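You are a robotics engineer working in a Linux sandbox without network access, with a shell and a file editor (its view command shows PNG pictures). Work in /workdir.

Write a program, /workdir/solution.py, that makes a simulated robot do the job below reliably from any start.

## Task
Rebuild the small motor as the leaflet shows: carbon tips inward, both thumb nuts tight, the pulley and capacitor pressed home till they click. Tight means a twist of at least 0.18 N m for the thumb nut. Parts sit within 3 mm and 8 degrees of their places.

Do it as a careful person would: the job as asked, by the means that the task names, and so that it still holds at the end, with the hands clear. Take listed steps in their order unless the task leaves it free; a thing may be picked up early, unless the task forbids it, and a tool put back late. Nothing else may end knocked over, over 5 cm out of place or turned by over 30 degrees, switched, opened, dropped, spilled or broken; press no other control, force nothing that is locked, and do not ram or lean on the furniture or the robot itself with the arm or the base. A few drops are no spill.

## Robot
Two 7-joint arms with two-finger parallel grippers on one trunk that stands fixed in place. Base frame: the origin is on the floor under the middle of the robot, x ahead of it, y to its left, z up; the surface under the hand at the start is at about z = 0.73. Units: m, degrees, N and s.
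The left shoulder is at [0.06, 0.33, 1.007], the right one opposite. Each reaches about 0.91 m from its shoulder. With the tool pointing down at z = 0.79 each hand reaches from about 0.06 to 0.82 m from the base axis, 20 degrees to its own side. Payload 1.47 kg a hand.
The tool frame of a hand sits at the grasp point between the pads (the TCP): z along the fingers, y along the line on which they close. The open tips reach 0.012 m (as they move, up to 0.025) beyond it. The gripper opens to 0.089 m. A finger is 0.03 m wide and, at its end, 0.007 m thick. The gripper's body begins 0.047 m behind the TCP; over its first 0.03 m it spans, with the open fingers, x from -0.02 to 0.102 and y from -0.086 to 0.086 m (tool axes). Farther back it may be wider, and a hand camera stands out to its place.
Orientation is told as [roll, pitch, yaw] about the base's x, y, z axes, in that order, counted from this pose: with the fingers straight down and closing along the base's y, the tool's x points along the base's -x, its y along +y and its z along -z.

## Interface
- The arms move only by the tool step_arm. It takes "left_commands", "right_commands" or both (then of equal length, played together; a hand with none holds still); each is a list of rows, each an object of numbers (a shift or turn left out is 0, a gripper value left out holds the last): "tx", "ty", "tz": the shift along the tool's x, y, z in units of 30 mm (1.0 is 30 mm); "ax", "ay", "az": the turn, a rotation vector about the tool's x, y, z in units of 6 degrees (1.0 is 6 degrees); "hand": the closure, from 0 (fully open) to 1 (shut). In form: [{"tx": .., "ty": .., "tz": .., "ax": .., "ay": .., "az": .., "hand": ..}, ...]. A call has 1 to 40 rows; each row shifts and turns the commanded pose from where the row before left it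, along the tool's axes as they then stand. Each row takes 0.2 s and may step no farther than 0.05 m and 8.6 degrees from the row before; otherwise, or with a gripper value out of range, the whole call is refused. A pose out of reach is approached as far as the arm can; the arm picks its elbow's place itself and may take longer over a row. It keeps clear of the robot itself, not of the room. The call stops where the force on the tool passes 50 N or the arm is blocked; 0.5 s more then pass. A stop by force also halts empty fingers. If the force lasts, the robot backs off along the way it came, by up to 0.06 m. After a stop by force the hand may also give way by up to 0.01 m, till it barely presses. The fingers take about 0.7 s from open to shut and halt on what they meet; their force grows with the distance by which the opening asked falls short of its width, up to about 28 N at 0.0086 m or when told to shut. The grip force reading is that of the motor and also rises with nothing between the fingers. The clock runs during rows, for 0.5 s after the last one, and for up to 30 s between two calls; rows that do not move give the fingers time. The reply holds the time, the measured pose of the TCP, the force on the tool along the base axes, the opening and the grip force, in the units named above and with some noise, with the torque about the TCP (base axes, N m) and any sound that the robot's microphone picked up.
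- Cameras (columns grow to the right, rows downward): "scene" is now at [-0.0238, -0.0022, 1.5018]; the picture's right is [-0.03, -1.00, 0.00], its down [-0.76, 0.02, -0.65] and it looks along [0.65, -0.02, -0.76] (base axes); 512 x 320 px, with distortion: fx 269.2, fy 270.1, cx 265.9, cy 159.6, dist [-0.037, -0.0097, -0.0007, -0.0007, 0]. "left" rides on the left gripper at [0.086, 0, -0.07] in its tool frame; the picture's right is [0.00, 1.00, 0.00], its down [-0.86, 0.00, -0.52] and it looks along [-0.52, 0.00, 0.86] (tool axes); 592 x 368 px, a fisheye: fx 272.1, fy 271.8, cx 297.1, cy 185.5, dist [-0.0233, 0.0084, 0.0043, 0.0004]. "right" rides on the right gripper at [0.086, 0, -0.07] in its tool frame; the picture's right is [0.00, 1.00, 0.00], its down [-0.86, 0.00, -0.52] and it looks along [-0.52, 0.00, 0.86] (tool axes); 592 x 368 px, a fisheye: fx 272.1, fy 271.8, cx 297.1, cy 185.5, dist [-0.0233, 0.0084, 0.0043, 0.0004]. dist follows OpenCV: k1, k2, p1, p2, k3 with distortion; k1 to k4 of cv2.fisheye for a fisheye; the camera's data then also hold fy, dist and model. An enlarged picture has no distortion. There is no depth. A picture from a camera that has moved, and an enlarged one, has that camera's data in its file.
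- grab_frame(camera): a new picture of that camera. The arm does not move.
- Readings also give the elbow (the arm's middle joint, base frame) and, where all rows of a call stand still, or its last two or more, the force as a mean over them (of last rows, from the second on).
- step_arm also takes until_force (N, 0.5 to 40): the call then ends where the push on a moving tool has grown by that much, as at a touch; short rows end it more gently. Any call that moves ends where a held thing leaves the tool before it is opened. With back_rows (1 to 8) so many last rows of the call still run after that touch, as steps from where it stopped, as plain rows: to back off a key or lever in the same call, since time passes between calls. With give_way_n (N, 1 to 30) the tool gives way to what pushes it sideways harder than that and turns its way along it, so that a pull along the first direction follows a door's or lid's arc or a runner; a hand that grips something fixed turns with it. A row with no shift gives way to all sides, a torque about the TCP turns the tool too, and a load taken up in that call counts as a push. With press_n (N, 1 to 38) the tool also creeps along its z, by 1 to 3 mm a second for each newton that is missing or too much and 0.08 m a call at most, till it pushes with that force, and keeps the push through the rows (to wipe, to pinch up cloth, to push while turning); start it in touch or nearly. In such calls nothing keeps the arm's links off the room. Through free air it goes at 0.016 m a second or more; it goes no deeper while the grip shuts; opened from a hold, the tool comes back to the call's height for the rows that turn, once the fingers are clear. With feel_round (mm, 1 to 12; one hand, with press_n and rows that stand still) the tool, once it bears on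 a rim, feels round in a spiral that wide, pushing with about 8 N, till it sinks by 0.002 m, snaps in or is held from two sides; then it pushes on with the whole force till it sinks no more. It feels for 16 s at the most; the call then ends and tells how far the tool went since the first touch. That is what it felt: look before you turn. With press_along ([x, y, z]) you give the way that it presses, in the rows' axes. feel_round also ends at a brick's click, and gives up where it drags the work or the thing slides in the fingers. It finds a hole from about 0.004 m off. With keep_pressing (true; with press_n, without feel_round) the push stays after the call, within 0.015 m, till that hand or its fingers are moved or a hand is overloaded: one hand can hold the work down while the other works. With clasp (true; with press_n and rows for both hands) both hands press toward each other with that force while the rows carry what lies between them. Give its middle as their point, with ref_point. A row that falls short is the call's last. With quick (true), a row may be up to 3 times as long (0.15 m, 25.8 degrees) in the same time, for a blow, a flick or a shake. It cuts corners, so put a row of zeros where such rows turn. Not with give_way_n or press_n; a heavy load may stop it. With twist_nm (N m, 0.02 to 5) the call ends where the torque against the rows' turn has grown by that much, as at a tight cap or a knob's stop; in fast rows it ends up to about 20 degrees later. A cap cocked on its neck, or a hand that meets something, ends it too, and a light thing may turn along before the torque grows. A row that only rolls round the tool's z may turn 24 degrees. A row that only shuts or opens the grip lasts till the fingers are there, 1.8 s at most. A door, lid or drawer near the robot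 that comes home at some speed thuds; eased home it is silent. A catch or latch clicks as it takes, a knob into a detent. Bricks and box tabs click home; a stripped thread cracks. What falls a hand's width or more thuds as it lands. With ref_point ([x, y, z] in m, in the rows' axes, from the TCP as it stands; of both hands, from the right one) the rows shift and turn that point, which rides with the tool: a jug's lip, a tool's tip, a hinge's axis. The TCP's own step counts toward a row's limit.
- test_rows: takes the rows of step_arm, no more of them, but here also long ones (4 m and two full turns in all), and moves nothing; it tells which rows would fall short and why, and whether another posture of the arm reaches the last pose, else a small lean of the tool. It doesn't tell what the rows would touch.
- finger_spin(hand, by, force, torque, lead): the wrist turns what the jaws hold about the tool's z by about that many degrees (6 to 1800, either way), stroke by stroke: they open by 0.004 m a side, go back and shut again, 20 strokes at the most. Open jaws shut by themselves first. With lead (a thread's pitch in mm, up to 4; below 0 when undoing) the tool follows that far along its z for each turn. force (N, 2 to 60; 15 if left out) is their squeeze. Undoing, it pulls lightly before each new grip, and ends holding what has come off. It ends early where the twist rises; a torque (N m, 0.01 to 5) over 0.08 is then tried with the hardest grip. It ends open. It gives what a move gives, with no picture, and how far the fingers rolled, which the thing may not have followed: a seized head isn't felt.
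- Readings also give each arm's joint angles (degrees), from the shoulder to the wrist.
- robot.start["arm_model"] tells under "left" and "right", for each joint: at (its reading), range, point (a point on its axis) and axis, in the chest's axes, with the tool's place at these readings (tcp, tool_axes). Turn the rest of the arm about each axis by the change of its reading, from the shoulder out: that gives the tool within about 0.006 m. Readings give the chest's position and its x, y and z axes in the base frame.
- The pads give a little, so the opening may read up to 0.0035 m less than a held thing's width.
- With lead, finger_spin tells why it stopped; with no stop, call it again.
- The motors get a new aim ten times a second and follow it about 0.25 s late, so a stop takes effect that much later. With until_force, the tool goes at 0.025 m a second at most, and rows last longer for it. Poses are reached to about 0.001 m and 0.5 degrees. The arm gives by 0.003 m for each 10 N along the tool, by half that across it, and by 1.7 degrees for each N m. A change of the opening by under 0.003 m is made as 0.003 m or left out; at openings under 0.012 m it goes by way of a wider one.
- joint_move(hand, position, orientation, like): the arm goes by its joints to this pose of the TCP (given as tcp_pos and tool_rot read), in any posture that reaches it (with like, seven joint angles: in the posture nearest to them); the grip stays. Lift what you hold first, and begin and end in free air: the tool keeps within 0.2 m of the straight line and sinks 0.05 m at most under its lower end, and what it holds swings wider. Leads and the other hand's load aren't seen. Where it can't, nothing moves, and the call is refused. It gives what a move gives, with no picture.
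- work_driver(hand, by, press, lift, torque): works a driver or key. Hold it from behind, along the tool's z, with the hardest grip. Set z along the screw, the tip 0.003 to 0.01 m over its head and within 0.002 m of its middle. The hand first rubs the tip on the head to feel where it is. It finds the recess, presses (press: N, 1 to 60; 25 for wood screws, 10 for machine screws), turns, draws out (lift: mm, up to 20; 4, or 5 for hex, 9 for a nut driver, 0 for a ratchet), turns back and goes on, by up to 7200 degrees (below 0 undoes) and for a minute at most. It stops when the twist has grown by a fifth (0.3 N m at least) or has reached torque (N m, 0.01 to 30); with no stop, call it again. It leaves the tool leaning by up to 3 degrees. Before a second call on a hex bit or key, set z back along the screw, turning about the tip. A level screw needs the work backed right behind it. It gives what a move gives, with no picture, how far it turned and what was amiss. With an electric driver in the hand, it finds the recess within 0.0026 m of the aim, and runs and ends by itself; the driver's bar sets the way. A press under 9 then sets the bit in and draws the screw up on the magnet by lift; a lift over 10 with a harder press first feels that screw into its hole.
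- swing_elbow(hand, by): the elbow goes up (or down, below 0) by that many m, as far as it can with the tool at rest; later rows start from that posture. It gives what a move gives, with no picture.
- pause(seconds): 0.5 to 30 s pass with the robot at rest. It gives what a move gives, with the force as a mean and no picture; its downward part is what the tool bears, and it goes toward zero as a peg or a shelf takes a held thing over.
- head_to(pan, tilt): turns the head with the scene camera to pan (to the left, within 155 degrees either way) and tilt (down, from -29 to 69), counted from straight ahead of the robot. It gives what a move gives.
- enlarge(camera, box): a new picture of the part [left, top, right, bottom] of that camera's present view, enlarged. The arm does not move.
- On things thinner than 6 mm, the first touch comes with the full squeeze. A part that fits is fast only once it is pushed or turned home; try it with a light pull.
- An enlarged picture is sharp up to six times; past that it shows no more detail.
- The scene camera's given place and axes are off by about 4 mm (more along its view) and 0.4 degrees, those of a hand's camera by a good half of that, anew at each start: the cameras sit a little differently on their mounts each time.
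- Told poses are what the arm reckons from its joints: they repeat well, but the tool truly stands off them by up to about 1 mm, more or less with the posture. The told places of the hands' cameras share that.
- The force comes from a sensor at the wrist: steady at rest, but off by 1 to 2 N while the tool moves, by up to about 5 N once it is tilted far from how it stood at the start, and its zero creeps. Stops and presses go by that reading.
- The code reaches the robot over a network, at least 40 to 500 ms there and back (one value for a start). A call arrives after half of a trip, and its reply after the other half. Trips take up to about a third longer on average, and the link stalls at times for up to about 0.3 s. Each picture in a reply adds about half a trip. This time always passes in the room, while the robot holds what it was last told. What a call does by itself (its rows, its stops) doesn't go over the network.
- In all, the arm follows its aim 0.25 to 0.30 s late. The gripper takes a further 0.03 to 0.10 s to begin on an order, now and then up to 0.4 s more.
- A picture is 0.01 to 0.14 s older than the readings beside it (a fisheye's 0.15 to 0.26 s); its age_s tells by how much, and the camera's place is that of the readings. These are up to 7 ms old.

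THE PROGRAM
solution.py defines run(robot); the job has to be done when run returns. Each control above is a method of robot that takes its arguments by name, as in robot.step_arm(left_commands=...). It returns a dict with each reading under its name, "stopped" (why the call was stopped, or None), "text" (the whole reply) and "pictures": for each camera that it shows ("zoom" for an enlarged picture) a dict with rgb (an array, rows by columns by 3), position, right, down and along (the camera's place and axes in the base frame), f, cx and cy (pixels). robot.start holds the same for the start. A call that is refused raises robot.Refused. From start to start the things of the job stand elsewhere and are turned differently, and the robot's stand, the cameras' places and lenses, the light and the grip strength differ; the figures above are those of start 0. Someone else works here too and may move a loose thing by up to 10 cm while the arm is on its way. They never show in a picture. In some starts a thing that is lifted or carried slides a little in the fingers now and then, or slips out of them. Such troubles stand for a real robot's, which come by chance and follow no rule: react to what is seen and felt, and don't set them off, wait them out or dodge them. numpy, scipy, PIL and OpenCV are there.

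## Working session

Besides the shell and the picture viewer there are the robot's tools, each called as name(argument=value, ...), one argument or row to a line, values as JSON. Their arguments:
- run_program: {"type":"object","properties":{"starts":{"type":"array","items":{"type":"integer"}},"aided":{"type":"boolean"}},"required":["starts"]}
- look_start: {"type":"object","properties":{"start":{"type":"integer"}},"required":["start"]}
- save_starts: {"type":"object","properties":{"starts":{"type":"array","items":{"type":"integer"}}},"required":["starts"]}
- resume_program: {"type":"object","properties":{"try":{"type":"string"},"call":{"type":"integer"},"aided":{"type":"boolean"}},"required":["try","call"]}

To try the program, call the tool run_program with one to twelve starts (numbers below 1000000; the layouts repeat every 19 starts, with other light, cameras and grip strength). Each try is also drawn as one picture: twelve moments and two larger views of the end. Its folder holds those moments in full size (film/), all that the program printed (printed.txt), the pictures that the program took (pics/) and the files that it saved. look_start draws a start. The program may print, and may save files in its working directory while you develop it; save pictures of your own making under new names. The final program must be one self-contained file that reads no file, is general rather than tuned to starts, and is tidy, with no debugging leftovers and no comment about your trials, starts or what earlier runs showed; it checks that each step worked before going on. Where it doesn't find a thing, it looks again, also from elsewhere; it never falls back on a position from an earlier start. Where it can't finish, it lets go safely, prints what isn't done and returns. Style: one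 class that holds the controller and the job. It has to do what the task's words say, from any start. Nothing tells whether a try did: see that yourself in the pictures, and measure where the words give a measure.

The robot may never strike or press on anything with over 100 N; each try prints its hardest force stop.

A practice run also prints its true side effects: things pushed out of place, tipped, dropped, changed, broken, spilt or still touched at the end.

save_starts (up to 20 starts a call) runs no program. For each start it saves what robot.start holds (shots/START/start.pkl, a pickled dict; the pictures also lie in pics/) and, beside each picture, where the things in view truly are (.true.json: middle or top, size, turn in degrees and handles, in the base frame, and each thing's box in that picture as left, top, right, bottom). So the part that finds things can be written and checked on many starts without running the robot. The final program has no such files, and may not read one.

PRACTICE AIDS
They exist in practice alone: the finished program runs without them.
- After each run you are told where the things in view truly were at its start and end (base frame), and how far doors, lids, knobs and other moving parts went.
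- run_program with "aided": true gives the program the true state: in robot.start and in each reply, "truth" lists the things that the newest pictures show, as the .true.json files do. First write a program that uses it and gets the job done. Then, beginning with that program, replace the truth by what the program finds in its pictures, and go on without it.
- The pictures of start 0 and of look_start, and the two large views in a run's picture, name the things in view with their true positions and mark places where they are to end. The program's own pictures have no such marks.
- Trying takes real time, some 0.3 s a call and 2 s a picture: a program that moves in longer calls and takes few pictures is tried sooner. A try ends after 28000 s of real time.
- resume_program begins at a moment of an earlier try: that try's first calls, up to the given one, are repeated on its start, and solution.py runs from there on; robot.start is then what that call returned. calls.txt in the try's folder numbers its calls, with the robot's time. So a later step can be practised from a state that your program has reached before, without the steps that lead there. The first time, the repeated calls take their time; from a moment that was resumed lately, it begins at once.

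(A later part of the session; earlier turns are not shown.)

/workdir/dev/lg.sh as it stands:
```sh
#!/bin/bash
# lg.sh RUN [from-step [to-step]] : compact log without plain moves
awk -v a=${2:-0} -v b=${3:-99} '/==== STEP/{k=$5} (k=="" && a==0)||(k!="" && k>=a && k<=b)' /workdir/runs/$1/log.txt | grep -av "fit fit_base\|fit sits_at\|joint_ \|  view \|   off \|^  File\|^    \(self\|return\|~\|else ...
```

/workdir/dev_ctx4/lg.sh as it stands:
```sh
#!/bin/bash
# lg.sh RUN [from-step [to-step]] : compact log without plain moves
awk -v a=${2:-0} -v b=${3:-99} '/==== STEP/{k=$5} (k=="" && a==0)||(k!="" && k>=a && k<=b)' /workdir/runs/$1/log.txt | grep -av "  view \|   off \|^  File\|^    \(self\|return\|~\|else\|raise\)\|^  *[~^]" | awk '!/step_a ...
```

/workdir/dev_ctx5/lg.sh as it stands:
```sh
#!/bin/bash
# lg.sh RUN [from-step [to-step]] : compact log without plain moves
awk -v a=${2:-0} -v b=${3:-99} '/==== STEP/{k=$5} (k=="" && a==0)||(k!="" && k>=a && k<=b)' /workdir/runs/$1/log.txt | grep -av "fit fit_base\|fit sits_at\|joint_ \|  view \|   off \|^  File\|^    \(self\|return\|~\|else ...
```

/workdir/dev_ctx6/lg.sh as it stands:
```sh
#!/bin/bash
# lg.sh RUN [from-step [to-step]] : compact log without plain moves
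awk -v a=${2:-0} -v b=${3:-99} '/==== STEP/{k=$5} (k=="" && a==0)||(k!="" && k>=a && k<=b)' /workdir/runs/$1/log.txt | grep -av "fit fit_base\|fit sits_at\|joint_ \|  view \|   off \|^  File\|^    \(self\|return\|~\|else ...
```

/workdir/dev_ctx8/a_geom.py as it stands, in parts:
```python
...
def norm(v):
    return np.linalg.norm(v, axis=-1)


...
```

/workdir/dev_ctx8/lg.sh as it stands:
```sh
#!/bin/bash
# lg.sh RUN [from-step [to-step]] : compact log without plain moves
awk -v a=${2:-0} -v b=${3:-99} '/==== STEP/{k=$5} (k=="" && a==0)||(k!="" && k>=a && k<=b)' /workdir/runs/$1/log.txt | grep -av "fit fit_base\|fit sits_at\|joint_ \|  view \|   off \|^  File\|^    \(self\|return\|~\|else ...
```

run_program(
  starts=[76,79,84,85],
  aided=true,
)

```text
start 76: the program ran to its end; ended at 2067 s after 768 calls; force stops 0; side effects: mo capacitor on the floor; picture: runs/024_start76/film.png
truly, at the start (base frame, m): ball bearing middle [0.518, 0.108, 0.734], turned -177.0 degrees; ball bearing middle [0.519, -0.193, 0.745], turned -19.0 degrees; brush plate middle [0.54, 0.32, 0.751], turned -90.0 degrees; brush holder middle [0.453, 0.243, 0.747], turned -115.0 degrees; brush holder middle [0.617, 0.294, 0.747], turned -164.0 degrees; spacer sleeve middle [0.653, 0.414, 0.736], turned 0.0 degrees; spacer sleeve middle [0.469, 0.279, 0.754], turned 172.0 degrees; spacer sleeve middle [0.475, -0.157, 0.754], turned -131.0 degrees; spacer sleeve middle [0.561, -0.147, 0.754], turned -105.0 degrees; small stator middle [0.721, 0.29, 0.762], turned -169.0 degrees; wound rotor middle [0.739, -0.289, 0.8], turned -25.0 degrees; cooling fan middle [0.664, -0.344, 0.748], turned -91.0 degrees; bearing bracket middle [0.563, -0.304, 0.753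], turned 91.0 degrees; washer middle [0.529, -0.241, 0.748], turned -91.0 degrees; washer middle [0.528, -0.291, 0.748], turned -91.0 degrees; thumb nut middle [0.469, -0.231, 0.747], turned 105.0 degrees
truly, at the end (base frame, m): ball bearing middle [0.605, -0.001, 0.861], turned 120.0 degrees; ball bearing middle [0.605, -0.001, 0.748], turned 43.0 degrees; brush plate middle [0.605, 0.0, 0.764], turned -90.0 degrees; brush holder middle [0.579, 0.0, 0.773], turned 89.0 degrees; brush holder middle [0.632, -0.001, 0.773], turned -91.0 degrees; spacer sleeve middle [0.605, -0.04, 0.834], turned -128.0 degrees; spacer sleeve middle [0.605, -0.041, 0.78], turned 142.0 degrees; spacer sleeve middle [0.605, 0.04, 0.78], turned -114.0 degrees; spacer sleeve middle [0.605, 0.04, 0.834], turned -89.0 degrees; small stator middle [0.605, 0.0, 0.807], turned 90.0 degrees; wound rotor middle [0.605, 0.0, 0.815], turned 4.0 degrees; cooling fan middle [0.605, -0.001, 0.839], turned -30.0 degrees; bearing bracket middle [0.605, 0.0, 0.855], turned -90.0 degrees; washer middle [0.604, -0.04, 0.858], turned -158.0 degrees; washer middle [0.605, 0.04, 0.858], turned 65.0 degrees; thumb nut middle [0.605, -0.04, 0.867], turned 97.0 degrees
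[243] the left hand was stopped: stopped in row 10 (left hand): the held thing left the tool; the commanded pose is now the measured one
[328] test drop at 0.36
[364] the fingers did not close on the washer
[426] the right hand was stopped: stopped in row 5 (right hand): the held thing left the tool; the commanded pose is now the measured one
[494] test drop at 0.65
[534] no capacitor is to be seen
[570] no capacitor is to be seen
[606] no capacitor is to be seen
[624] the capacitor is not where it was
[645] the fingers did not close on the capacitor
[679] no capacitor is to be seen
[692] the capacitor is not where it was
[731] no capacitor is to be seen
[767] no capacitor is to be seen
Not done, because no capacitor is to be seen. Still to fit: capacitor, pulley.
built 17 t 2066.6 calls 768 cpu 315

start 79: the program ran to its end; ended at 1615 s after 520 calls; force stops 0; side effects: none; picture: runs/024_start79/film.png
truly, at the start (base frame, m): ball bearing middle [0.515, 0.069, 0.739], turned -121.0 degrees; ball bearing middle [0.676, -0.244, 0.743], turned -153.0 degrees; brush plate middle [0.59, 0.27, 0.751], turned -90.0 degrees; brush holder middle [0.651, 0.185, 0.747], turned -89.0 degrees; brush holder middle [0.487, 0.216, 0.736], turned -25.0 degrees; spacer sleeve middle [0.519, 0.186, 0.754], turned -3.0 degrees; spacer sleeve middle [0.656, 0.066, 0.745], turned -80.0 degrees; spacer sleeve middle [0.637, -0.298, 0.754], turned 88.0 degrees; spacer sleeve middle [0.512, -0.456, 0.736], turned 1.0 degrees; small stator middle [0.786, 0.325, 0.758], turned 120.0 degrees; wound rotor middle [0.781, -0.452, 0.8], turned -53.0 degrees; cooling fan middle [0.73, -0.385, 0.748], turned -90.0 degrees; bearing bracket middle [0.65, -0.397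, 0.751], turned 110.0 degrees; washer middle [0.593, -0.285, 0.748], turned -90.0 degrees; washer middle [0.593, -0.335, 0.748], turned -90.0 degrees; thumb nut middle [0.527, -0.295, 0.747], turned -173.0 degrees
truly, at the end (base frame, m): ball bearing middle [0.655, -0.05, 0.748], turned -72.0 degrees; ball bearing middle [0.676, -0.244, 0.743], turned -153.0 degrees; brush plate middle [0.656, -0.05, 0.764], turned -90.0 degrees; brush holder middle [0.629, -0.05, 0.773], turned 90.0 degrees; brush holder middle [0.683, -0.05, 0.773], turned -90.0 degrees; spacer sleeve middle [0.655, -0.01, 0.78], turned -85.0 degrees; spacer sleeve middle [0.655, -0.01, 0.834], turned -25.0 degrees; spacer sleeve middle [0.655, -0.09, 0.78], turned 132.0 degrees; spacer sleeve middle [0.655, -0.09, 0.834], turned -172.0 degrees; small stator middle [0.655, -0.05, 0.807], turned 90.0 degrees; wound rotor middle [0.655, -0.05, 0.815], turned -12.0 degrees; cooling fan middle [0.655, -0.05, 0.839], turned -15.0 degrees; bearing bracket middle [0.656, -0.05, 0.855], turned 90.0 degrees; washer middle [0.618, -0.191, 0.748], turned -92.0 degrees; washer middle [0.655, -0.01, 0.858], turned 24.0 degrees; thumb nut middle [0.527, -0.295, 0.747], turned -173.0 degrees
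[42] the left hand was stopped: stopped in row 6 (left hand): the held thing left the tool; the commanded pose is now the measured one
[142] the left hand was stopped: stopped in row 11 (left hand): the held thing left the tool; the commanded pose is now the measured one
[368] the washer does not lie as it did
[383] test drop at 0.36
[416] the washer is not where it was
[424] the washer does not lie as it did
[430] the washer is not where it was
[436] the washer is not where it was
[445] the washer is not where it was
[451] the washer is not where it was
[459] the washer is not where it was
[465] the washer is not where it was
[471] the washer is not where it was
[477] the washer is not where it was
[482] the washer is not where it was
[488] the washer is not where it was
[493] the washer is not where it was
[499] the washer is not where it was
[507] the washer is not where it was
[513] the washer is not where it was
[519] the washer is not where it was
Not done, because the washer is not where it was. Still to fit: washer, bearing, nut, nut, capacitor, pulley.
built 13 t 1615.1 calls 520 cpu 332

start 84: the program ran to its end; ended at 1791 s after 573 calls; force stops 0; side effects: none; picture: runs/024_start84/film.png
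truly, at the start (base frame, m): ball bearing middle [0.385, 0.179, 0.734], turned 64.0 degrees; ball bearing middle [0.45, -0.177, 0.745], turned 30.0 degrees; brush plate middle [0.49, 0.32, 0.751], turned -90.0 degrees; brush holder middle [0.576, 0.215, 0.747], turned 57.0 degrees; brush holder middle [0.415, 0.103, 0.738], turned 103.0 degrees; spacer sleeve middle [0.459, 0.213, 0.754], turned -73.0 degrees; spacer sleeve middle [0.488, 0.135, 0.754], turned -153.0 degrees; spacer sleeve middle [0.535, -0.17, 0.754], turned -90.0 degrees; spacer sleeve middle [0.387, -0.157, 0.736], turned 86.0 degrees; small stator middle [0.667, 0.352, 0.762], turned -67.0 degrees; wound rotor middle [0.626, -0.199, 0.809], turned -90.0 degrees; cooling fan middle [0.63, -0.335, 0.748], turned -90.0 degrees; bearing bracket middle [0.531, -0.294, 0.753], turned -58.0 degrees; washer middle [0.493, -0.235, 0.748], turned -90.0 degrees; washer middle [0.493, -0.285, 0.748], turned -90.0 degrees; thumb nut middle [0.447, -0.347, 0.747], turned 137.0 degrees
truly, at the end (base frame, m): ball bearing middle [0.555, 0.0, 0.748], turned 51.0 degrees; ball bearing middle [0.555, 0.0, 0.861], turned 30.0 degrees; brush plate middle [0.555, 0.0, 0.764], turned -90.0 degrees; brush holder middle [0.582, -0.001, 0.773], turned -90.0 degrees; brush holder middle [0.528, 0.0, 0.773], turned 90.0 degrees; spacer sleeve middle [0.555, 0.04, 0.834], turned 179.0 degrees; spacer sleeve middle [0.554, -0.04, 0.78], turned 159.0 degrees; spacer sleeve middle [0.555, 0.039, 0.78], turned -91.0 degrees; spacer sleeve middle [0.555, -0.04, 0.834], turned -23.0 degrees; small stator middle [0.555, 0.0, 0.807], turned -90.0 degrees; wound rotor middle [0.555, 0.0, 0.815], turned -72.0 degrees;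 cooling fan middle [0.555, 0.0, 0.839], turned -28.0 degrees; bearing bracket middle [0.555, 0.0, 0.855], turned 90.0 degrees; washer middle [0.555, 0.04, 0.858], turned 20.0 degrees; washer middle [0.555, -0.041, 0.858], turned -50.0 degrees; thumb nut middle [0.555, 0.04, 0.867], turned 137.0 degrees
[288] test drop at 0.36
[422] the capacitor does not lie as it did
[437] test drop at 0.20
[486] the left hand does not reach where it should
[501] the left hand does not reach where it should
[514] the left hand was stopped: stopped in row 30 (left hand): the held thing left the tool; the commanded pose is now the measured one
[543] the left hand was stopped: stopped in row 27 (left hand): the held thing left the tool; the commanded pose is now the measured one
[556] joint_move was refused: it found no way there; nothing moved
[560] joint_move was refused: it found no way there; nothing moved
built 19 t 1790.9 calls 573 cpu 250

start 85: the program ran to its end; ended at 1871 s after 609 calls; force stops 1, the hardest at 50 N; side effects: none; picture: runs/024_start85/film.png
truly, at the start (base frame, m): ball bearing middle [0.489, 0.305, 0.739], turned 62.0 degrees; ball bearing middle [0.641, -0.288, 0.743], turned 60.0 degrees; brush plate middle [0.586, 0.293, 0.751], turned -88.0 degrees; brush holder middle [0.508, 0.108, 0.747], turned -166.0 degrees; brush holder middle [0.702, 0.11, 0.747], turned -91.0 degrees; spacer sleeve middle [0.657, 0.175, 0.754], turned 89.0 degrees; spacer sleeve middle [0.516, 0.205, 0.754], turned 6.0 degrees; spacer sleeve middle [0.553, -0.223, 0.754], turned 100.0 degrees; spacer sleeve middle [0.488, -0.245, 0.736], turned 79.0 degrees; small stator middle [0.738, 0.345, 0.762], turned 40.0 degrees; wound rotor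 middle [0.786, -0.425, 0.8], turned -64.0 degrees; cooling fan middle [0.719, -0.419, 0.748], turned -96.0 degrees; bearing bracket middle [0.643, -0.376, 0.753], turned -96.0 degrees; washer middle [0.593, -0.305, 0.748], turned -96.0 degrees; washer middle [0.588, -0.355, 0.748], turned -96.0 degrees; thumb nut middle [0.547, -0.301, 0.747], turned -96.0 degrees
truly, at the end (base frame, m): ball bearing middle [0.655, -0.05, 0.861], turned 45.0 degrees; ball bearing middle [0.655, -0.05, 0.748], turned 85.0 degrees; brush plate middle [0.655, -0.05, 0.764], turned -90.0 degrees; brush holder middle [0.683, -0.05, 0.773], turned -90.0 degrees; brush holder middle [0.629, -0.05, 0.773], turned 90.0 degrees; spacer sleeve middle [0.655, -0.009, 0.834], turned 75.0 degrees; spacer sleeve middle [0.655, -0.09, 0.78], turned -11.0 degrees; spacer sleeve middle [0.654, -0.009, 0.78], turned 114.0 degrees; spacer sleeve middle [0.655, -0.089, 0.834], turned -98.0 degrees; small stator middle [0.655, -0.049, 0.807], turned -90.0 degrees; wound rotor middle [0.654, -0.05, 0.815], turned -33.0 degrees; cooling fan middle [0.655, -0.05, 0.839], turned -14.0 degrees; bearing bracket middle [0.655, -0.05, 0.855], turned -90.0 degrees; washer middle [0.655, -0.009, 0.858], turned -145.0 degrees; washer middle [0.655, -0.09, 0.858], turned 86.0 degrees; thumb nut middle [0.655, -0.09, 0.867], turned -95.0 degrees
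[307] test drop at 0.07
[349] the washer has slid too far in the fingers
[371] the fingers did not close on the washer
[384] the fingers did not close on the washer
[399] the left hand was stopped: stopped in row 18 (left hand): the held thing left the tool; the commanded pose is now the measured one
[413] the fingers did not close on the washer
[426] the right hand was stopped: stopped in row 2 (right hand): the force on the tool passed its limit at 50 N (the readings are from after the stop); the commanded pose is now the measured one
[440] the fingers did not close on the washer
[563] test drop at 0.45
built 19 t 1870.5 calls 609 cpu 191
```

```bash
cd /workdir; W=190 dev/lg.sh 024_start85 12 13 | grep -av "spots\|PARTS" | head -130
```

```text
[297 786] ==== STEP 12 washer call 297 
[299 794] note washer sc1.18 [588.3 -355.2 748.2] z[0. -0. 1.] ERR[0.3 -0.2 0.2] tilt 0.0/0
[301 800] note washer sc1.11 [588.1 -354.9 748.2] z[-0. 0. 1.] ERR[0.1 0.1 0.2] tilt 0.0/0
[301 800] plan washer 4.0 right w 20 [-4. 0. 23.] yaw-256 lean15 roll0 c0.8 l0.0 | yaw-135 lean15 roll0 c2.4 l6.1 
[303 805] step_a r 9 {'until_force': 6} [589.4 -358.6 769.9] F [0.3 0.4 0.1]  w28.5 
[306 811] step_a r 1 [594.1 -333.3 930.3] F [0.4 0.5 -0.2]  w29.6 heard: thud
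[307 813] !!!! SETBACK test drop at 0.07
[307 813] ==== STEP 12 washer call 307 recover
[311 817] ==== STEP 12 washer call 311 
[313 828] note washer sc1.10 [593.3 -305.5 748.2] z[-0. 0. -1.] ERR[0.3 -0.5 0.2] tilt 180.0/0
[316 841] note washer sc1.18 [593.4 -305.4 748.2] z[0. -0. -1.] ERR[0.4 -0.4 0.2] tilt 180.0/0
[316 841] plan washer 4.1 right w 20 [-4. 0. 23.] yaw-88 lean15 roll-0 c0.9 l0.0 | yaw-135 lean15 roll0 c2.4 l6.1 
[318 846] step_a r 9 {'until_force': 6} [593.2 -301.3 769.9] F [0.4 0.7 -0.1]  w28.5 
[322 853] held sup0.97 sc1.14
[322 853] sight washer [0.1 1.4 0.4] [0. -0.7 -0. ] ERR[0.1 -0.3 -0.9] tilt 179.2/0
[324 857] step_a r 5 {'until_force': 8} [657.3 -5.6 897.7] F [0.5 0.5 -0.3]  w19.5 
[327 862] step_a r 8 {'until_force': 6} [656.9 -6.1 888.5] F [-1.1 -0.7 4. ]  w19.5 
[327 862] SHORT 9.1 gate 11.6 end 6.1 dF [-1.6 -1.4 4.3]
[329 864] held sup0.86 sc1.01
[329 864] sight washer [0.1 1.4 0.4] [0.1 -0.3 0. ] ERR[0.4 -0.5 0.1] tilt 179.8/0
[333 872] step_a r 8 {'until_force': 6} [656.2 -6.8 885.8] F [0.7 1. -0.3]  w19.5 
[333 872] SHORT 6.3 gate 11.6 end 6.1 dF [0.3 0.6 0. ]
[336 875] SITS True 1 ERR[-0.3 -0.5 -0.6] tilt 179.8/0
[336 875] ==== STEP 13 washer call 336 
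[338 884] note washer sc1.19 [593.5 -328.9 740.4] z[0. -0. 1.] ERR[0.5 0.1 0.4] tilt 0.0/0
[340 889] note washer sc1.22 [593.7 -328.7 740.4] z[0. 0. 1.] ERR[0.7 0.3 0.4] tilt 0.0/0
[340 889] plan washer 7.7 right w 20 [-1. 0. 31.] yaw87 lean30 roll0 c0.9 l0.0 | yaw-134 lean30 roll0 c0.8 l0.0 
[342 895] step_a r 12 {'until_force': 6} [593.5 -329.6 767.7] F [-0.3 0.4 2.7]  w28.8 
[346 904] held sup0.83 sc1.03
[346 904] sight washer [-4.4 1.3 3.8] [0.1 -8. 0.1] ERR[-1.2 -0.9 -5.2] tilt 8.2/0
[349 909] held sup0.87 sc1.05
[349 909] sight washer [-3.9 0.9 3.9] [0.2 -17.4 0.2] ERR[-0.6 -0.2 -5.3] tilt 9.6/8
[349 909] !!!! SETBACK the washer has slid too far in the fingers
[349 909] ==== STEP 13 washer call 349 recover
[351 919] step_a r 16 {'until_force': 4} [512.4 -22.2 759.1] F [0.3 0.5 -0.3]  w18.4 [33 31 -8 118 -105 -5 104] stopped in row 16 (right hand): FORCE
[357 927] ==== STEP 13 washer call 357 
[363 947] note washer sc1.24 [513. -23.4 731. ] z[-0. 0. 1.] ERR[-0. -0.4 -0. ] tilt 0.0/0
[367 962] note washer sc1.30 [512.6 -23.4 731. ] z[0. -0. 1.] ERR[-0.4 -0.4 -0. ] tilt 0.0/0
[367 962] plan washer 7.1 left w 20 [-1. 0. 31.] yaw-225 lean30 roll-0 c0.3 l0.0 | yaw-210 lean30 roll0 c0.8 l0.0 
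[369 967] step_a l 12 {'until_force': 6} [513.6 -24.1 759.2] F [-0.8 0.1 3.9]  w29.1 
[370 969] step_a l 1 [514.9 -23.7 761.2] F [0.1 -0.7 1.4]  w9.1 stopped in row 1 (left hand): the held thing left the tool; the commanded pose is now the measured one
[371 970] !!!! SETBACK the fingers did not close on the washer
[371 970] ==== STEP 13 washer call 371 recover
[375 976] ==== STEP 13 washer call 375 
[377 983] note washer sc1.24 [509. -28. 731.] z[0. 0. 1.] ERR[-0. -0. -0.] tilt 0.0/0
[380 994] note washer sc1.31 [509.1 -28.3 731. ] z[0. 0. 1.] ERR[0.1 -0.3 -0. ] tilt 0.0/0
[380 994] plan washer 7.2 right w 20 [-1. 0. 31.] yaw-150 lean30 roll-0 c0.3 l0.0 | yaw-135 lean30 roll-0 c0.9 l0.0 
[382 999] step_a r 12 {'until_force': 6} [510.2 -27.7 758.8] F [-0.1 0. 3. ]  w29.1 [27 30 -2 119 -107 -4 103]
[384 1003] !!!! SETBACK the fingers did not close on the washer
[384 1003] ==== STEP 13 washer call 384 recover
[388 1009] ==== STEP 13 washer call 388 
[390 1016] note washer sc1.06 [467.9 -70.8 731. ] z[-0. -0. -1.] ERR[-0.1 -0.8 -0. ] tilt 180.0/0
[393 1028] note washer sc1.30 [467.8 -70.4 731. ] z[-0. 0. -1.] ERR[-0.2 -0.4 -0. ] tilt 180.0/0
[393 1028] plan washer 7.2 left w 20 [-1. 0. 31.] yaw-195 lean30 roll-0 c0.3 l0.0 | yaw-255 lean30 roll0 c0.9 l0.0 
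[396 1035] step_a l 12 {'until_force': 6} [468.8 -70.3 759.1] F [0.4 -0.5 1.2]  w29.1 stopped in row 12 (left hand): FORCE
[399 1042] step_a l 23 [617. -68.4 933.2] F [1. -1. -0.1]  w9.9 heard: thud stopped in row 18 (left hand): the held thing left the tool; the commanded pose is now the measured one
[399 1042] !!!! SETBACK the left hand was stopped: stopped in row 18 (left hand): the held thing left the tool; the commanded pose is now the measured one
[399 1042] ==== STEP 13 washer call 399 recover
[404 1051] ==== STEP 13 washer call 404 
[406 1061] note washer sc1.21 [459.9 -157.3 731. ] z[-0. 0. 1.] ERR[-0.1 -1.3 -0. ] tilt 0.0/0
[409 1075] note washer sc1.34 [459.4 -156.9 731. ] z[0. -0. 1.] ERR[-0.6 -0.9 -0. ] tilt 0.0/0
[409 1075] plan washer 7.2 left w 20 [-1. 0. 31.] yaw-265 lean30 roll0 c0.4 l0.0 | yaw-255 lean30 roll0 c0.9 l0.0 
[411 1081] step_a l 12 {'until_force': 6} [459.7 -157.1 758.7] F [0.5 0.1 3. ]  w28.8 
[413 1084] !!!! SETBACK the fingers did not close on the washer
[413 1084] ==== STEP 13 washer call 413 recover
[417 1090] ==== STEP 13 washer call 417 
[419 1098] note washer sc1.16 [457. -156.5 731. ] z[-0. 0. -1.] ERR[-0. -0.5 -0. ] tilt 180.0/0
[421 1106] note washer sc1.21 [456.7 -156.4 731. ] z[-0. -0. -1.] ERR[-0.3 -0.4 -0. ] tilt 180.0/0
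[421 1106] plan washer 8.2 right w 20 [1. 0. 31.] yaw-150 lean-30 roll0 c0.7 l0.0 | yaw-255 lean-30 roll0 c1.5 l0.0 
[423 1111] step_a r 12 {'until_force': 6} [456.2 -156.7 759. ] F [0.4 0.7 0.5]  w29.1 stopped in row 12 (right hand): FORCE
[426 1115] step_a r 27 [457. -156.6 760.4] F [0.4 0.7 3.1]  w9.1 stops so far: 1, the hardest at 50 N stopped in row 2 (right hand): the force on the tool passed its limit at 50 N (the readi
[426 1115] !!!! SETBACK the right hand was stopped: stopped in row 2 (right hand): the force on the tool passed its limit at 50 N (the readings are from after the stop); the commanded pose i
[426 1115] ==== STEP 13 washer call 426 recover
[431 1121] ==== STEP 13 washer call 431 
[433 1130] note washer sc1.21 [460.5 -162.3 731. ] z[-0. 0. 1.] ERR[0.5 -1.3 -0. ] tilt 0.0/0
[435 1138] note washer sc1.33 [460. -161.7 731. ] z[0. -0. 1.] ERR[-0. -0.7 -0. ] tilt 0.0/0
[435 1138] plan washer 7.5 right w 20 [-1. 0. 31.] yaw-89 lean30 roll-0 c0.6 l0.0 | yaw-105 lean30 roll-0 c0.9 l0.0 
[437 1143] step_a r 12 {'until_force': 6} [460.3 -160.8 758.8] F [0.2 0.6 0.5]  w29.1 stops so far: 1, the hardest at 50 N stopped in row 12 (right hand): FORCE
[440 1148] !!!! SETBACK the fingers did not close on the washer
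[440 1148] ==== STEP 13 washer call 440 recover
[444 1153] ==== STEP 13 washer call 444 
[450 1180] note washer sc1.26 [466.1 -159.6 731. ] z[-0. 0. 1.] ERR[-0.9 0.4 -0. ] tilt 0.0/0
[454 1199] note washer sc1.22 [466.9 -160.3 731. ] z[-0. 0. 1.] ERR[-0.1 -0.3 -0. ] tilt 0.0/0
[454 1199] plan washer 8.5 right w 20 [6. 0. 30.] yaw-61 lean45 roll0 c1.3 l0.0 | yaw-120 lean45 roll-0 c1.3 l0.0 
[456 1204] step_a r 11 {'until_force': 6} [469.7 -166.3 757.9] F [-1.4 -0.4 5.1]  w29.1 stops so far: 1, the hardest at 50 N
[460 1212] held sup0.82 sc0.96
[460 1212] sight washer [0. 1.3 0.3] [0. -2. 0.1] ERR[0.1 -0.5 -0.3] tilt 2.0/0
[462 1217] step_a r 5 {'until_force': 8} [649.2 -97.8 901.6] F [0.4 0.4 -0.6]  w18.4 stops so far: 1, the hardest at 50 N
[466 1224] step_a r 11 {'until_force': 6} [649.6 -97.4 884.2] F [-0.5 0.5 3. ]  w18.4 stops so far: 1, the hardest at 50 N
[466 1224] SHORT 0.1 gate 11.6 end -2.0 dF [-1. 0.2 3.4]
[469 1227] SITS False 1 ERR[0.2 0.1 -0.9] tilt 0.1/0
[471 1231] SITS True 1 ERR[0.2 -0. -0.5] tilt 0.0/0
```

```bash
cd /workdir; cat > /tmp/sg.py <<'EOF'
import re,sys,numpy as np,glob
tot=0
for f in sorted(sum((glob.glob('/workdir/runs/%s*/log.txt'%a) for a in sys.argv[1:]),[])):
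    ys=[]
    for l in open(f,errors='ignore'):
        m=re.search(r'\[(\d+) \d+\] +sight (\w+) \[(.*?)\] \[(.*?)\] (ERR\[(.*?)\] (.*))?',l)
        if not m: continue
        tot+=1; d=np.array(m[3].split(),float); r=np.array(m[4].split(),float); e=np.array(m[6].split(),float) if m[6] else np.zeros(3)
        if np.linalg.norm(e)>30: e*=0
        ys.append(d[1])
        if np.linalg.norm(d[[0,2]])>2 or abs(r[1])>5 or np.linalg.norm(e)>2.3: print(f.split('/')[3],m[1],m[2],d,r,'ERR',e,m[7])
    print(f.split('/')[3],'y',np.round(np.percentile(ys,[10,50,90]),1))
print(tot)
EOF
python /tmp/sg.py 021 024 | sed 's/  */ /g'
```

```text
021_start40 46 bearing [ 2.7 1. -0.5] [ 0.1 -8.5 0.1] ERR [ 0.6 -1.1 1.7] tilt 171.5/1
021_start40 89 plate [ 0.4 -0.6 -2.3] [ 0. -4.2 0.1] ERR [1.6 0.5 0.9] tilt 4.1/4
021_start40 238 holder [ 0.4 -0.2 0.6] [ 0.1 -1.2 0.1] ERR [1. 0.7 2.2] tilt 1.3/4
021_start40 246 holder [ 0.3 -0.2 0.6] [ 0.2 -1.6 0.1] ERR [0.5 0.7 2.3] tilt 0.3/2
021_start40 252 holder [ 0.3 -0.3 0.6] [ 0.2 -1.5 0. ] ERR [1.4 0.5 2.7] tilt 0.4/2
021_start40 258 holder [ 0.2 -0.3 0.5] [ 0.2 -1.5 0. ] ERR [0.6 0.9 2.7] tilt 0.1/2
021_start40 268 holder [ 0.5 -0.4 0.5] [ 0.2 -0.9 0. ] ERR [0.6 0.3 2.3] tilt 0.3/2
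021_start40 279 holder [ 0.8 -0.7 0.4] [-0.3 0.6 0.4] ERR [1. 0.7 2.4] tilt 0.3/1
021_start40 y [-0.4 0.2 0.8]
021_start41 403 washer [-0.9 1.4 -1.9] [ 0.2 -0. -0.1] ERR [ 1.8 -0.7 -0.8] tilt 0.1/0
021_start41 y [-0.4 0.8 1.2]
021_start45 202 rotor [ 1.6 1. 16.5] [-0.3 18.5 -0.9] ERR [ 1.6 0.5 -2. ] tilt 18.2/19
021_start45 206 rotor [ 3.3 1.2 15.9] [-0.2 20.2 -1. ] ERR [ 2.9 -0.4 -0.8] tilt 2.1/1
021_start45 214 rotor [ 1.4 0.2 10.3] [ 0.2 12.6 0.1] ERR [-0.5 -0.2 0.3] tilt 6.6/6
021_start45 220 rotor [-3.3 0.4 13. ] [ 0.4 13.7 0.1] ERR [ 4.1 1. -5.5] tilt 2.4/5
021_start45 226 rotor [-9.3 0.1 11.3] [0.7 8.6 0.6] ERR [ -2.3 -0.7 -10.9] tilt 5.0/5
021_start45 235 rotor [-5.9 -0.3 9.6] [ 0.6 10.5 0.6] ERR [-0.9 0.1 -6.7] tilt 1.8/1
021_start45 y [0.1 0.5 1.1]
021_start56 y [-0.8 -0.4 0.4]
024_start76 126 holder [ 0.6 1.7 -0.5] [-0.4 1. -1.2] ERR [-2.1 1. 0.5] tilt 0.4/0
024_start76 282 fan [-0.9 -0.2 -0.2] [-0.5 -0.1 0.1] ERR [ 0.1 -2.2 -1.1] tilt 0.6/1
024_start76 292 fan [-1.7 -0.1 4.9] [-0.1 -0.6 0.1] ERR [-0.1 -1.4 -0.4] tilt 0.9/1
024_start76 y [-0.9 0.1 1.6]
024_start79 314 sleeve [-0.6 1. -0.7] [-0. -5.5 -0. ] ERR [ 0.4 -0.2 0.5] tilt 174.3/5
024_start79 397 washer [-2. 0.7 -0.3] [0.1 0.4 0. ] ERR [-0.5 -0.7 -0.7] tilt 179.8/4
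024_start79 y [-0.1 0.6 1. ]
024_start84 340 bearing [-0.2 -0.4 4.1] [ 0.3 -0.7 -0. ] ERR [-0.4 0.6 -0.5] tilt 179.2/0
024_start84 343 bearing [-0.4 -0.6 4.4] [ 0.3 -0.9 -0. ] ERR [-0.5 0.6 -1.1] tilt 179.3/0
024_start84 y [-0.8 -0.4 0.1]
024_start85 134 sleeve [1.3 0.8 1.2] [ 0. 5.2 -0. ] ERR [-0.4 -0.7 0.7] tilt 5.0/4
024_start85 142 sleeve [1.6 0.4 1.4] [ 0. 5.3 -0. ] ERR [ 0.1 -0.4 1.1] tilt 0.2/1
024_start85 249 sleeve [-2.2 -0. 0.1] [-0. -1.1 -0.1] ERR [ 0.3 -0. -0.4] tilt 1.2/0
024_start85 346 washer [-4.4 1.3 3.8] [ 0.1 -8. 0.1] ERR [-1.2 -0.9 -5.2] tilt 8.2/0
024_start85 349 washer [-3.9 0.9 3.9] [ 0.2 -17.4 0.2] ERR [-0.6 -0.2 -5.3] tilt 9.6/8
024_start85 y [0.2 0.9 1.4]
184
```

```bash
cd /workdir; cat dev/c_vision.py; cat dev/show.py
```

```text
# ---------------------------------------------------------------- pictures

def told_pose(picture):
    axes = Rotation.from_matrix(np.c_[picture["right"], picture["down"], picture["along"]]).as_matrix()
    return pose(np.array(picture["position"]) * 1000, axes)


def read_view(picture, mount=np.eye(4)):
    """A pinhole view; mount is the correction to the camera's told place."""
    told, rgb = told_pose(picture), np.asarray(picture["rgb"], np.float32)
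    return SimpleNamespace(told=told, T=told @ mount, f=picture["f"], centre=np.array([picture["cx"], picture["cy"]]),
                           rgb=rgb, tint=table_tint(rgb), cache={}, blockers=np.zeros((0, 18, 4)))


def tones(rgb):
    level = np.log(np.maximum(rgb, 0) + 6)
    return np.stack([level[..., 0] - level[..., 1], level[..., 2] - level[..., 1], level.mean(-1)], -1)


def table_tint(rgb):
    """The tone that the table has in this picture, judged by the table itself or else by a board."""
    found = tones(cv2.resize(rgb, (96, 96), interpolation=cv2.INTER_AREA)).reshape(-1, 3)
    found = found[found[:, 2] > 3.7]
    green = found[(found[:, 0] < -0.06) & (found[:, 1] < 0.05)]
    wood = found - (0.335, -0.14, 0.47)
    wood = wood[norm(wood[:, :2] - (-0.16, -0.17)) < 0.13]
    chosen = green if len(green) > 400 else wood
    if len(chosen) < 100:
        return np.array([-0.16, -0.17, 4.55])
    return np.median(chosen[chosen[:, 2] >= np.percentile(chosen[:, 2], 20)], 0)


def cropped(view, point, half, grain):
    """The part of the view within half (mm) of the point, at grain mm a pixel."""
    pixel, depth = project(view, point)
    zoom, size = depth / (view.f * grain), 2 * int(half / grain) + 1
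    shift = (size - 1) / 2 - zoom * pixel
    source = blurred(view, 0.4 / zoom) if zoom < 0.7 else view.rgb
    rgb = cv2.warpAffine(source, np.c_[np.eye(2) * zoom, shift], (size, size), flags=cv2.INTER_CUBIC, borderMode=cv2.BORDER_REPLICATE)
    return SimpleNamespace(**{**vars(view), "f": view.f * zoom, "centre": view.centre * zoom + shift, "rgb": rgb, "cache": {}})


def project(view, points):
    """Pixels and depths of points."""
    local = (np.asarray(points, float) - view.T[:3, 3]) @ view.T[:3, :3]
    depth = np.maximum(local[..., 2], 1e-3)
    return view.centre + view.f * local[..., :2] / depth[..., None], depth


def ray(view, pixels):
    flat = (np.asarray(pixels, float) - view.centre) / view.f
    return unit(np.concatenate([flat, np.ones(flat.shape[:-1] + (1,))], -1) @ view.T[:3, :3].T)


def raw_pixel(lens, T, point):
    """Where the point shows in the unenlarged picture of a camera at T."""
    local = carry(inverse(T), point)
    angle = np.radians(angle_between(local, Z))
    spread = angle if "fish" in lens.get("model", "") else np.tan(min(angle, 1.2))
    return np.array([lens["cx"], lens["cy"]]) + lens["f"] * spread * (1 + lens["dist"][0] * spread ** 2) * unit(local[:2])


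def on_level(view, pixels, z):
    rays = ray(view, pixels)
    return view.T[:3, 3] + rays * ((z - view.T[2, 3]) / np.minimum(rays[..., 2:], -1e-3))


def in_frame(view, pixels, border=2):
    height, width = view.rgb.shape[:2]
    return (pixels >= border).all(-1) & (pixels < (width - 1 - border, height - 1 - border)).all(-1)


def blurred(view, sigma):
    sigma = 0.7 * 1.5 ** max(0, round(np.log(sigma / 0.7) / np.log(1.5)))
    if sigma not in view.cache:
        view.cache[sigma] = cv2.GaussianBlur(view.rgb, (0, 0), sigma)
    return view.cache[sigma]


def sample(image, pixels):
    flat = pixels.reshape(len(pixels), -1, 2).astype(np.float32)
    values = cv2.remap(image, flat, None, cv2.INTER_LINEAR, borderMode=cv2.BORDER_REPLICATE)
    return values.reshape(pixels.shape[:-1] + image.shape[2:])


def image_normals(view, points, tangents):
    """Unit normals of the edges in the picture, and how little each edge is foreshortened."""
    pixels, depth = project(view, points)
    along = project(view, points + 0.1 * tangents)[0] - pixels
    return unit(along[:, ::-1] * [1, -1]), norm(along) * depth / (0.1 * view.f)


def seen_edges(shape, T, view, most=1000):
    """The shape's edge points and tangents (own frame), and which of them the view should show."""
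    eye = carry(inverse(T), view.T[:3, 3])
    points, tangents = (thinned(values, most) for values in outline(shape, eye))
    world = carry(T, points)
    shown = in_frame(view, project(view, world)[0]) & (image_normals(view, world, tangents @ T[:3, :3].T)[1] > 0.25)
    shown[shown] = ~hidden(points[shown], eye, shape.planes)
    shown[shown] = ~hidden(world[shown], view.T[:3, 3], view.blockers)
    return points, tangents, shown


def find_edges(view, pixels, normals, reach):
    """For each pixel, the offset along its normal to the best edge within reach, and that edge's strength (0 to 1)."""
    step = max(0.7, reach / 7)
    offsets = step * np.arange(-int(reach / step) - 2, int(reach / step) + 3)
    along = normals[:, ::-1] * [1, -1]
    lines = pixels[:, None, None] + offsets[:, None, None] * normals[:, None, None]
    strips = sample(blurred(view, step), lines + step * np.array([-3, -1.5, 0, 1.5, 3])[:, None] * along[:, None, None])
    profile = strips.mean(2)
    slope = norm(profile[:, 2:] - profile[:, :-2])
    unevenness = norm(strips[:, 1:-1, 3:].mean(2) - strips[:, 1:-1, :2].mean(2))
    contrast = np.maximum(slope - 0.3 * unevenness, 0) / (norm(profile[:, 1:-1]) + 60)
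    peak = (slope[:, 1:-1] > slope[:, :-2]) & (slope[:, 1:-1] >= slope[:, 2:])
    strength = peak * np.clip((contrast[:, 1:-1] - 0.015) / 0.06, 0, 1)
    merit = strength * contrast[:, 1:-1] ** 0.35 * np.exp(-1.5 * (offsets[2:-2] / reach) ** 2)
    best, rows = merit.argmax(1), np.arange(len(pixels))
    before, top, after = (slope[rows, best + k] for k in range(3))
    fraction = np.clip(0.5 * (after - before) / np.maximum(2 * top - before - after, 1e-6), -0.5, 0.5)
    return offsets[2:-2][best] + fraction * step, strength[rows, best]


def pixel_rates(view, world, normals, origin):
    """How far each edge pixel moves along its normal for a shift (mm) or a turn about origin (radians)."""
    pixels, depth = project(view, world)
    flat = (pixels - view.centre) / view.f
    by_shift = (np.c_[normals, -np.sum(normals * flat, 1)] * (view.f / depth)[:, None]) @ view.T[:3, :3].T
    return np.c_[by_shift, np.cross(world - origin, by_shift)]


def belief(shift, tilt, spin=None):
    """The information of a pose known to within these spreads (mm, degrees)."""
    spreads = np.r_[np.broadcast_to(shift, 3), np.radians([tilt, tilt, tilt if spin is None else spin])]
    return np.diag(spreads ** -2.0)


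def belief_about(frame, T, shift, turns):
    """The information of the pose T, given spreads along and about the axes of another frame, at that frame's origin."""
    back = frame[:3, :3].T
    rates = np.block([[back, back @ np.cross(np.eye(3), T[:3, 3] - frame[:3, 3])], [np.zeros((3, 3)), back]])
    return rates.T @ np.diag(np.r_[shift, np.radians(turns)] ** -2.0) @ rates


def fit_pose(shape, T, views, reaches=(3.0, 1.5, 0.8, 0.5), prior=None, anchor=None):
    """Pull the shape's edges onto those in the views; reaches are the search widths (mm), round by round."""
    prior = belief(10, 20) if prior is None else prior
    anchor = T if anchor is None else anchor
    information, support = prior, []
    for reach in reaches:
        seen = [(view, *seen_edges(shape, T, view)) for view in views]
        for _ in range(3):
            rates, offsets, weights, widths, support = [], [], [], [], []
            for view, points, tangents, shown in seen:
                if shown.sum() < 8:
                    support.append(0.0)
                    continue
                world = carry(T, points[shown])
                pixels, depth = project(view, world)
                normals = image_normals(view, world, tangents[shown] @ T[:3, :3].T)[0]
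                scale = view.f / np.median(depth)
                width = max(2.2, reach * scale)
                offset, strength = find_edges(view, pixels, normals, width)
                support.append(np.mean(np.minimum(2 * strength, 1) * (np.abs(offset) < max(1.1, 0.35 * scale))))
                rates.append(pixel_rates(view, world, normals, T[:3, 3]))
                offsets.append(offset)
                weights.append(strength * min(1.0, 60 / shown.sum()))
                widths.append(np.full(len(offset), width))
            if not rates:
                return SimpleNamespace(T=T, support=0.0, supports=support, information=prior)
            J, r, w, width = np.vstack(rates), *(np.concatenate(a) for a in (offsets, weights, widths))
            step = np.zeros(6)
            for _ in range(3):
                robust = w / (1 + ((r - J @ step) / (0.3 * width)) ** 2) ** 2 / (0.25 * width) ** 2
                information = J.T @ (J * robust[:, None]) + prior
                step = np.linalg.solve(information, J.T @ (robust * r) - prior @ difference(T, anchor))
            T = nudged(T, step)
    return SimpleNamespace(T=T, support=float(np.mean(support)), supports=support, information=information)


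def loosened(information, spread):
    """The information left once a further error, given as a covariance, is allowed for."""
    return np.linalg.inv(np.linalg.inv(information) + spread)


def merged(T, information, other, other_information):
    """The pose that best suits two estimates, and its information."""
    total = information + other_information
    return nudged(T, np.linalg.solve(total, other_information @ difference(other, T))), total


def surprise(T, information, other, other_information):
    """By how many spreads two estimates differ."""
    step = difference(other, T)
    return np.sqrt(step @ loosened(information, np.linalg.inv(other_information)) @ step)


def calibrate(sightings, priors):
    """A camera's mount correction and the poses of fixed things, from sightings (name, view, fit) and priors (pose, information)."""
    names = list(priors)
    whiteners = [np.linalg.cholesky(loosened(fit.information, np.linalg.inv(belief(0.25, 0.08)))).T for _, _, fit in sightings]

    def unpack(x):
        return nudged(np.eye(4), x[0]), {name: nudged(priors[name][0], step) for name, step in zip(names, x[1:])}

    def misfit(x):
        x = x.reshape(-1, 6)
        mount, poses = unpack(x)
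        errors = [W @ difference(view.told @ mount @ inverse(view.T) @ fit.T, poses[name])
                  for (name, view, fit), W in zip(sightings, whiteners)]
        errors += [np.sqrt(priors[name][1]) @ step for name, step in zip(names, x[1:])]
        return np.concatenate(errors + [np.sqrt(belief(3.5, 0.35)) @ x[0]])

    scale = np.tile([1, 1, 1, 0.003, 0.003, 0.003], len(names) + 1)
    return unpack(optimize.least_squares(misfit, 0 * scale, loss="soft_l1", x_scale=scale).x.reshape(-1, 6))
# show.py RUN N[:kind] ... : views with the believed poses drawn in
exec(open('/workdir/dev/off.py').read())
run=sys.argv[1]; ims=[]; lab=[]
for a in sys.argv[2:]:
    n=int(a.rstrip('r')); v,b=view(run,n); items=[]
    if not a.endswith('r'):
        for arm in b.arms.values():
            if arm.load: arm.load.T=arm.tool@arm.load.grip
        its=[*b.things(),*[arm.load for arm in b.arms.values() if arm.load]]
        im=(255*(v.rgb/255)**0.8).astype('u1')[:,:,::-1].copy()
        for it in its:
            if it.kind in('leaflet','left board','right board'): continue
            vv=b.seeing(v,it,*its[len(b.things()):]) if hasattr(v,'fingers') else v
            p,t,s=seen_edges(it.shape,it.T,vv)
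            for q in project(v,carry(it.T,p[s]))[0]: cv2.circle(im,(int(q[0]*16),int(q[1]*16)),12,(255,0,255),-1,cv2.LINE_AA,4)
    else: im=draw(v,[])
    ims.append(im); lab.append('%d %s'%(n,v.who))
sheet(ims,min(3,len(ims)),labels=lab)
```

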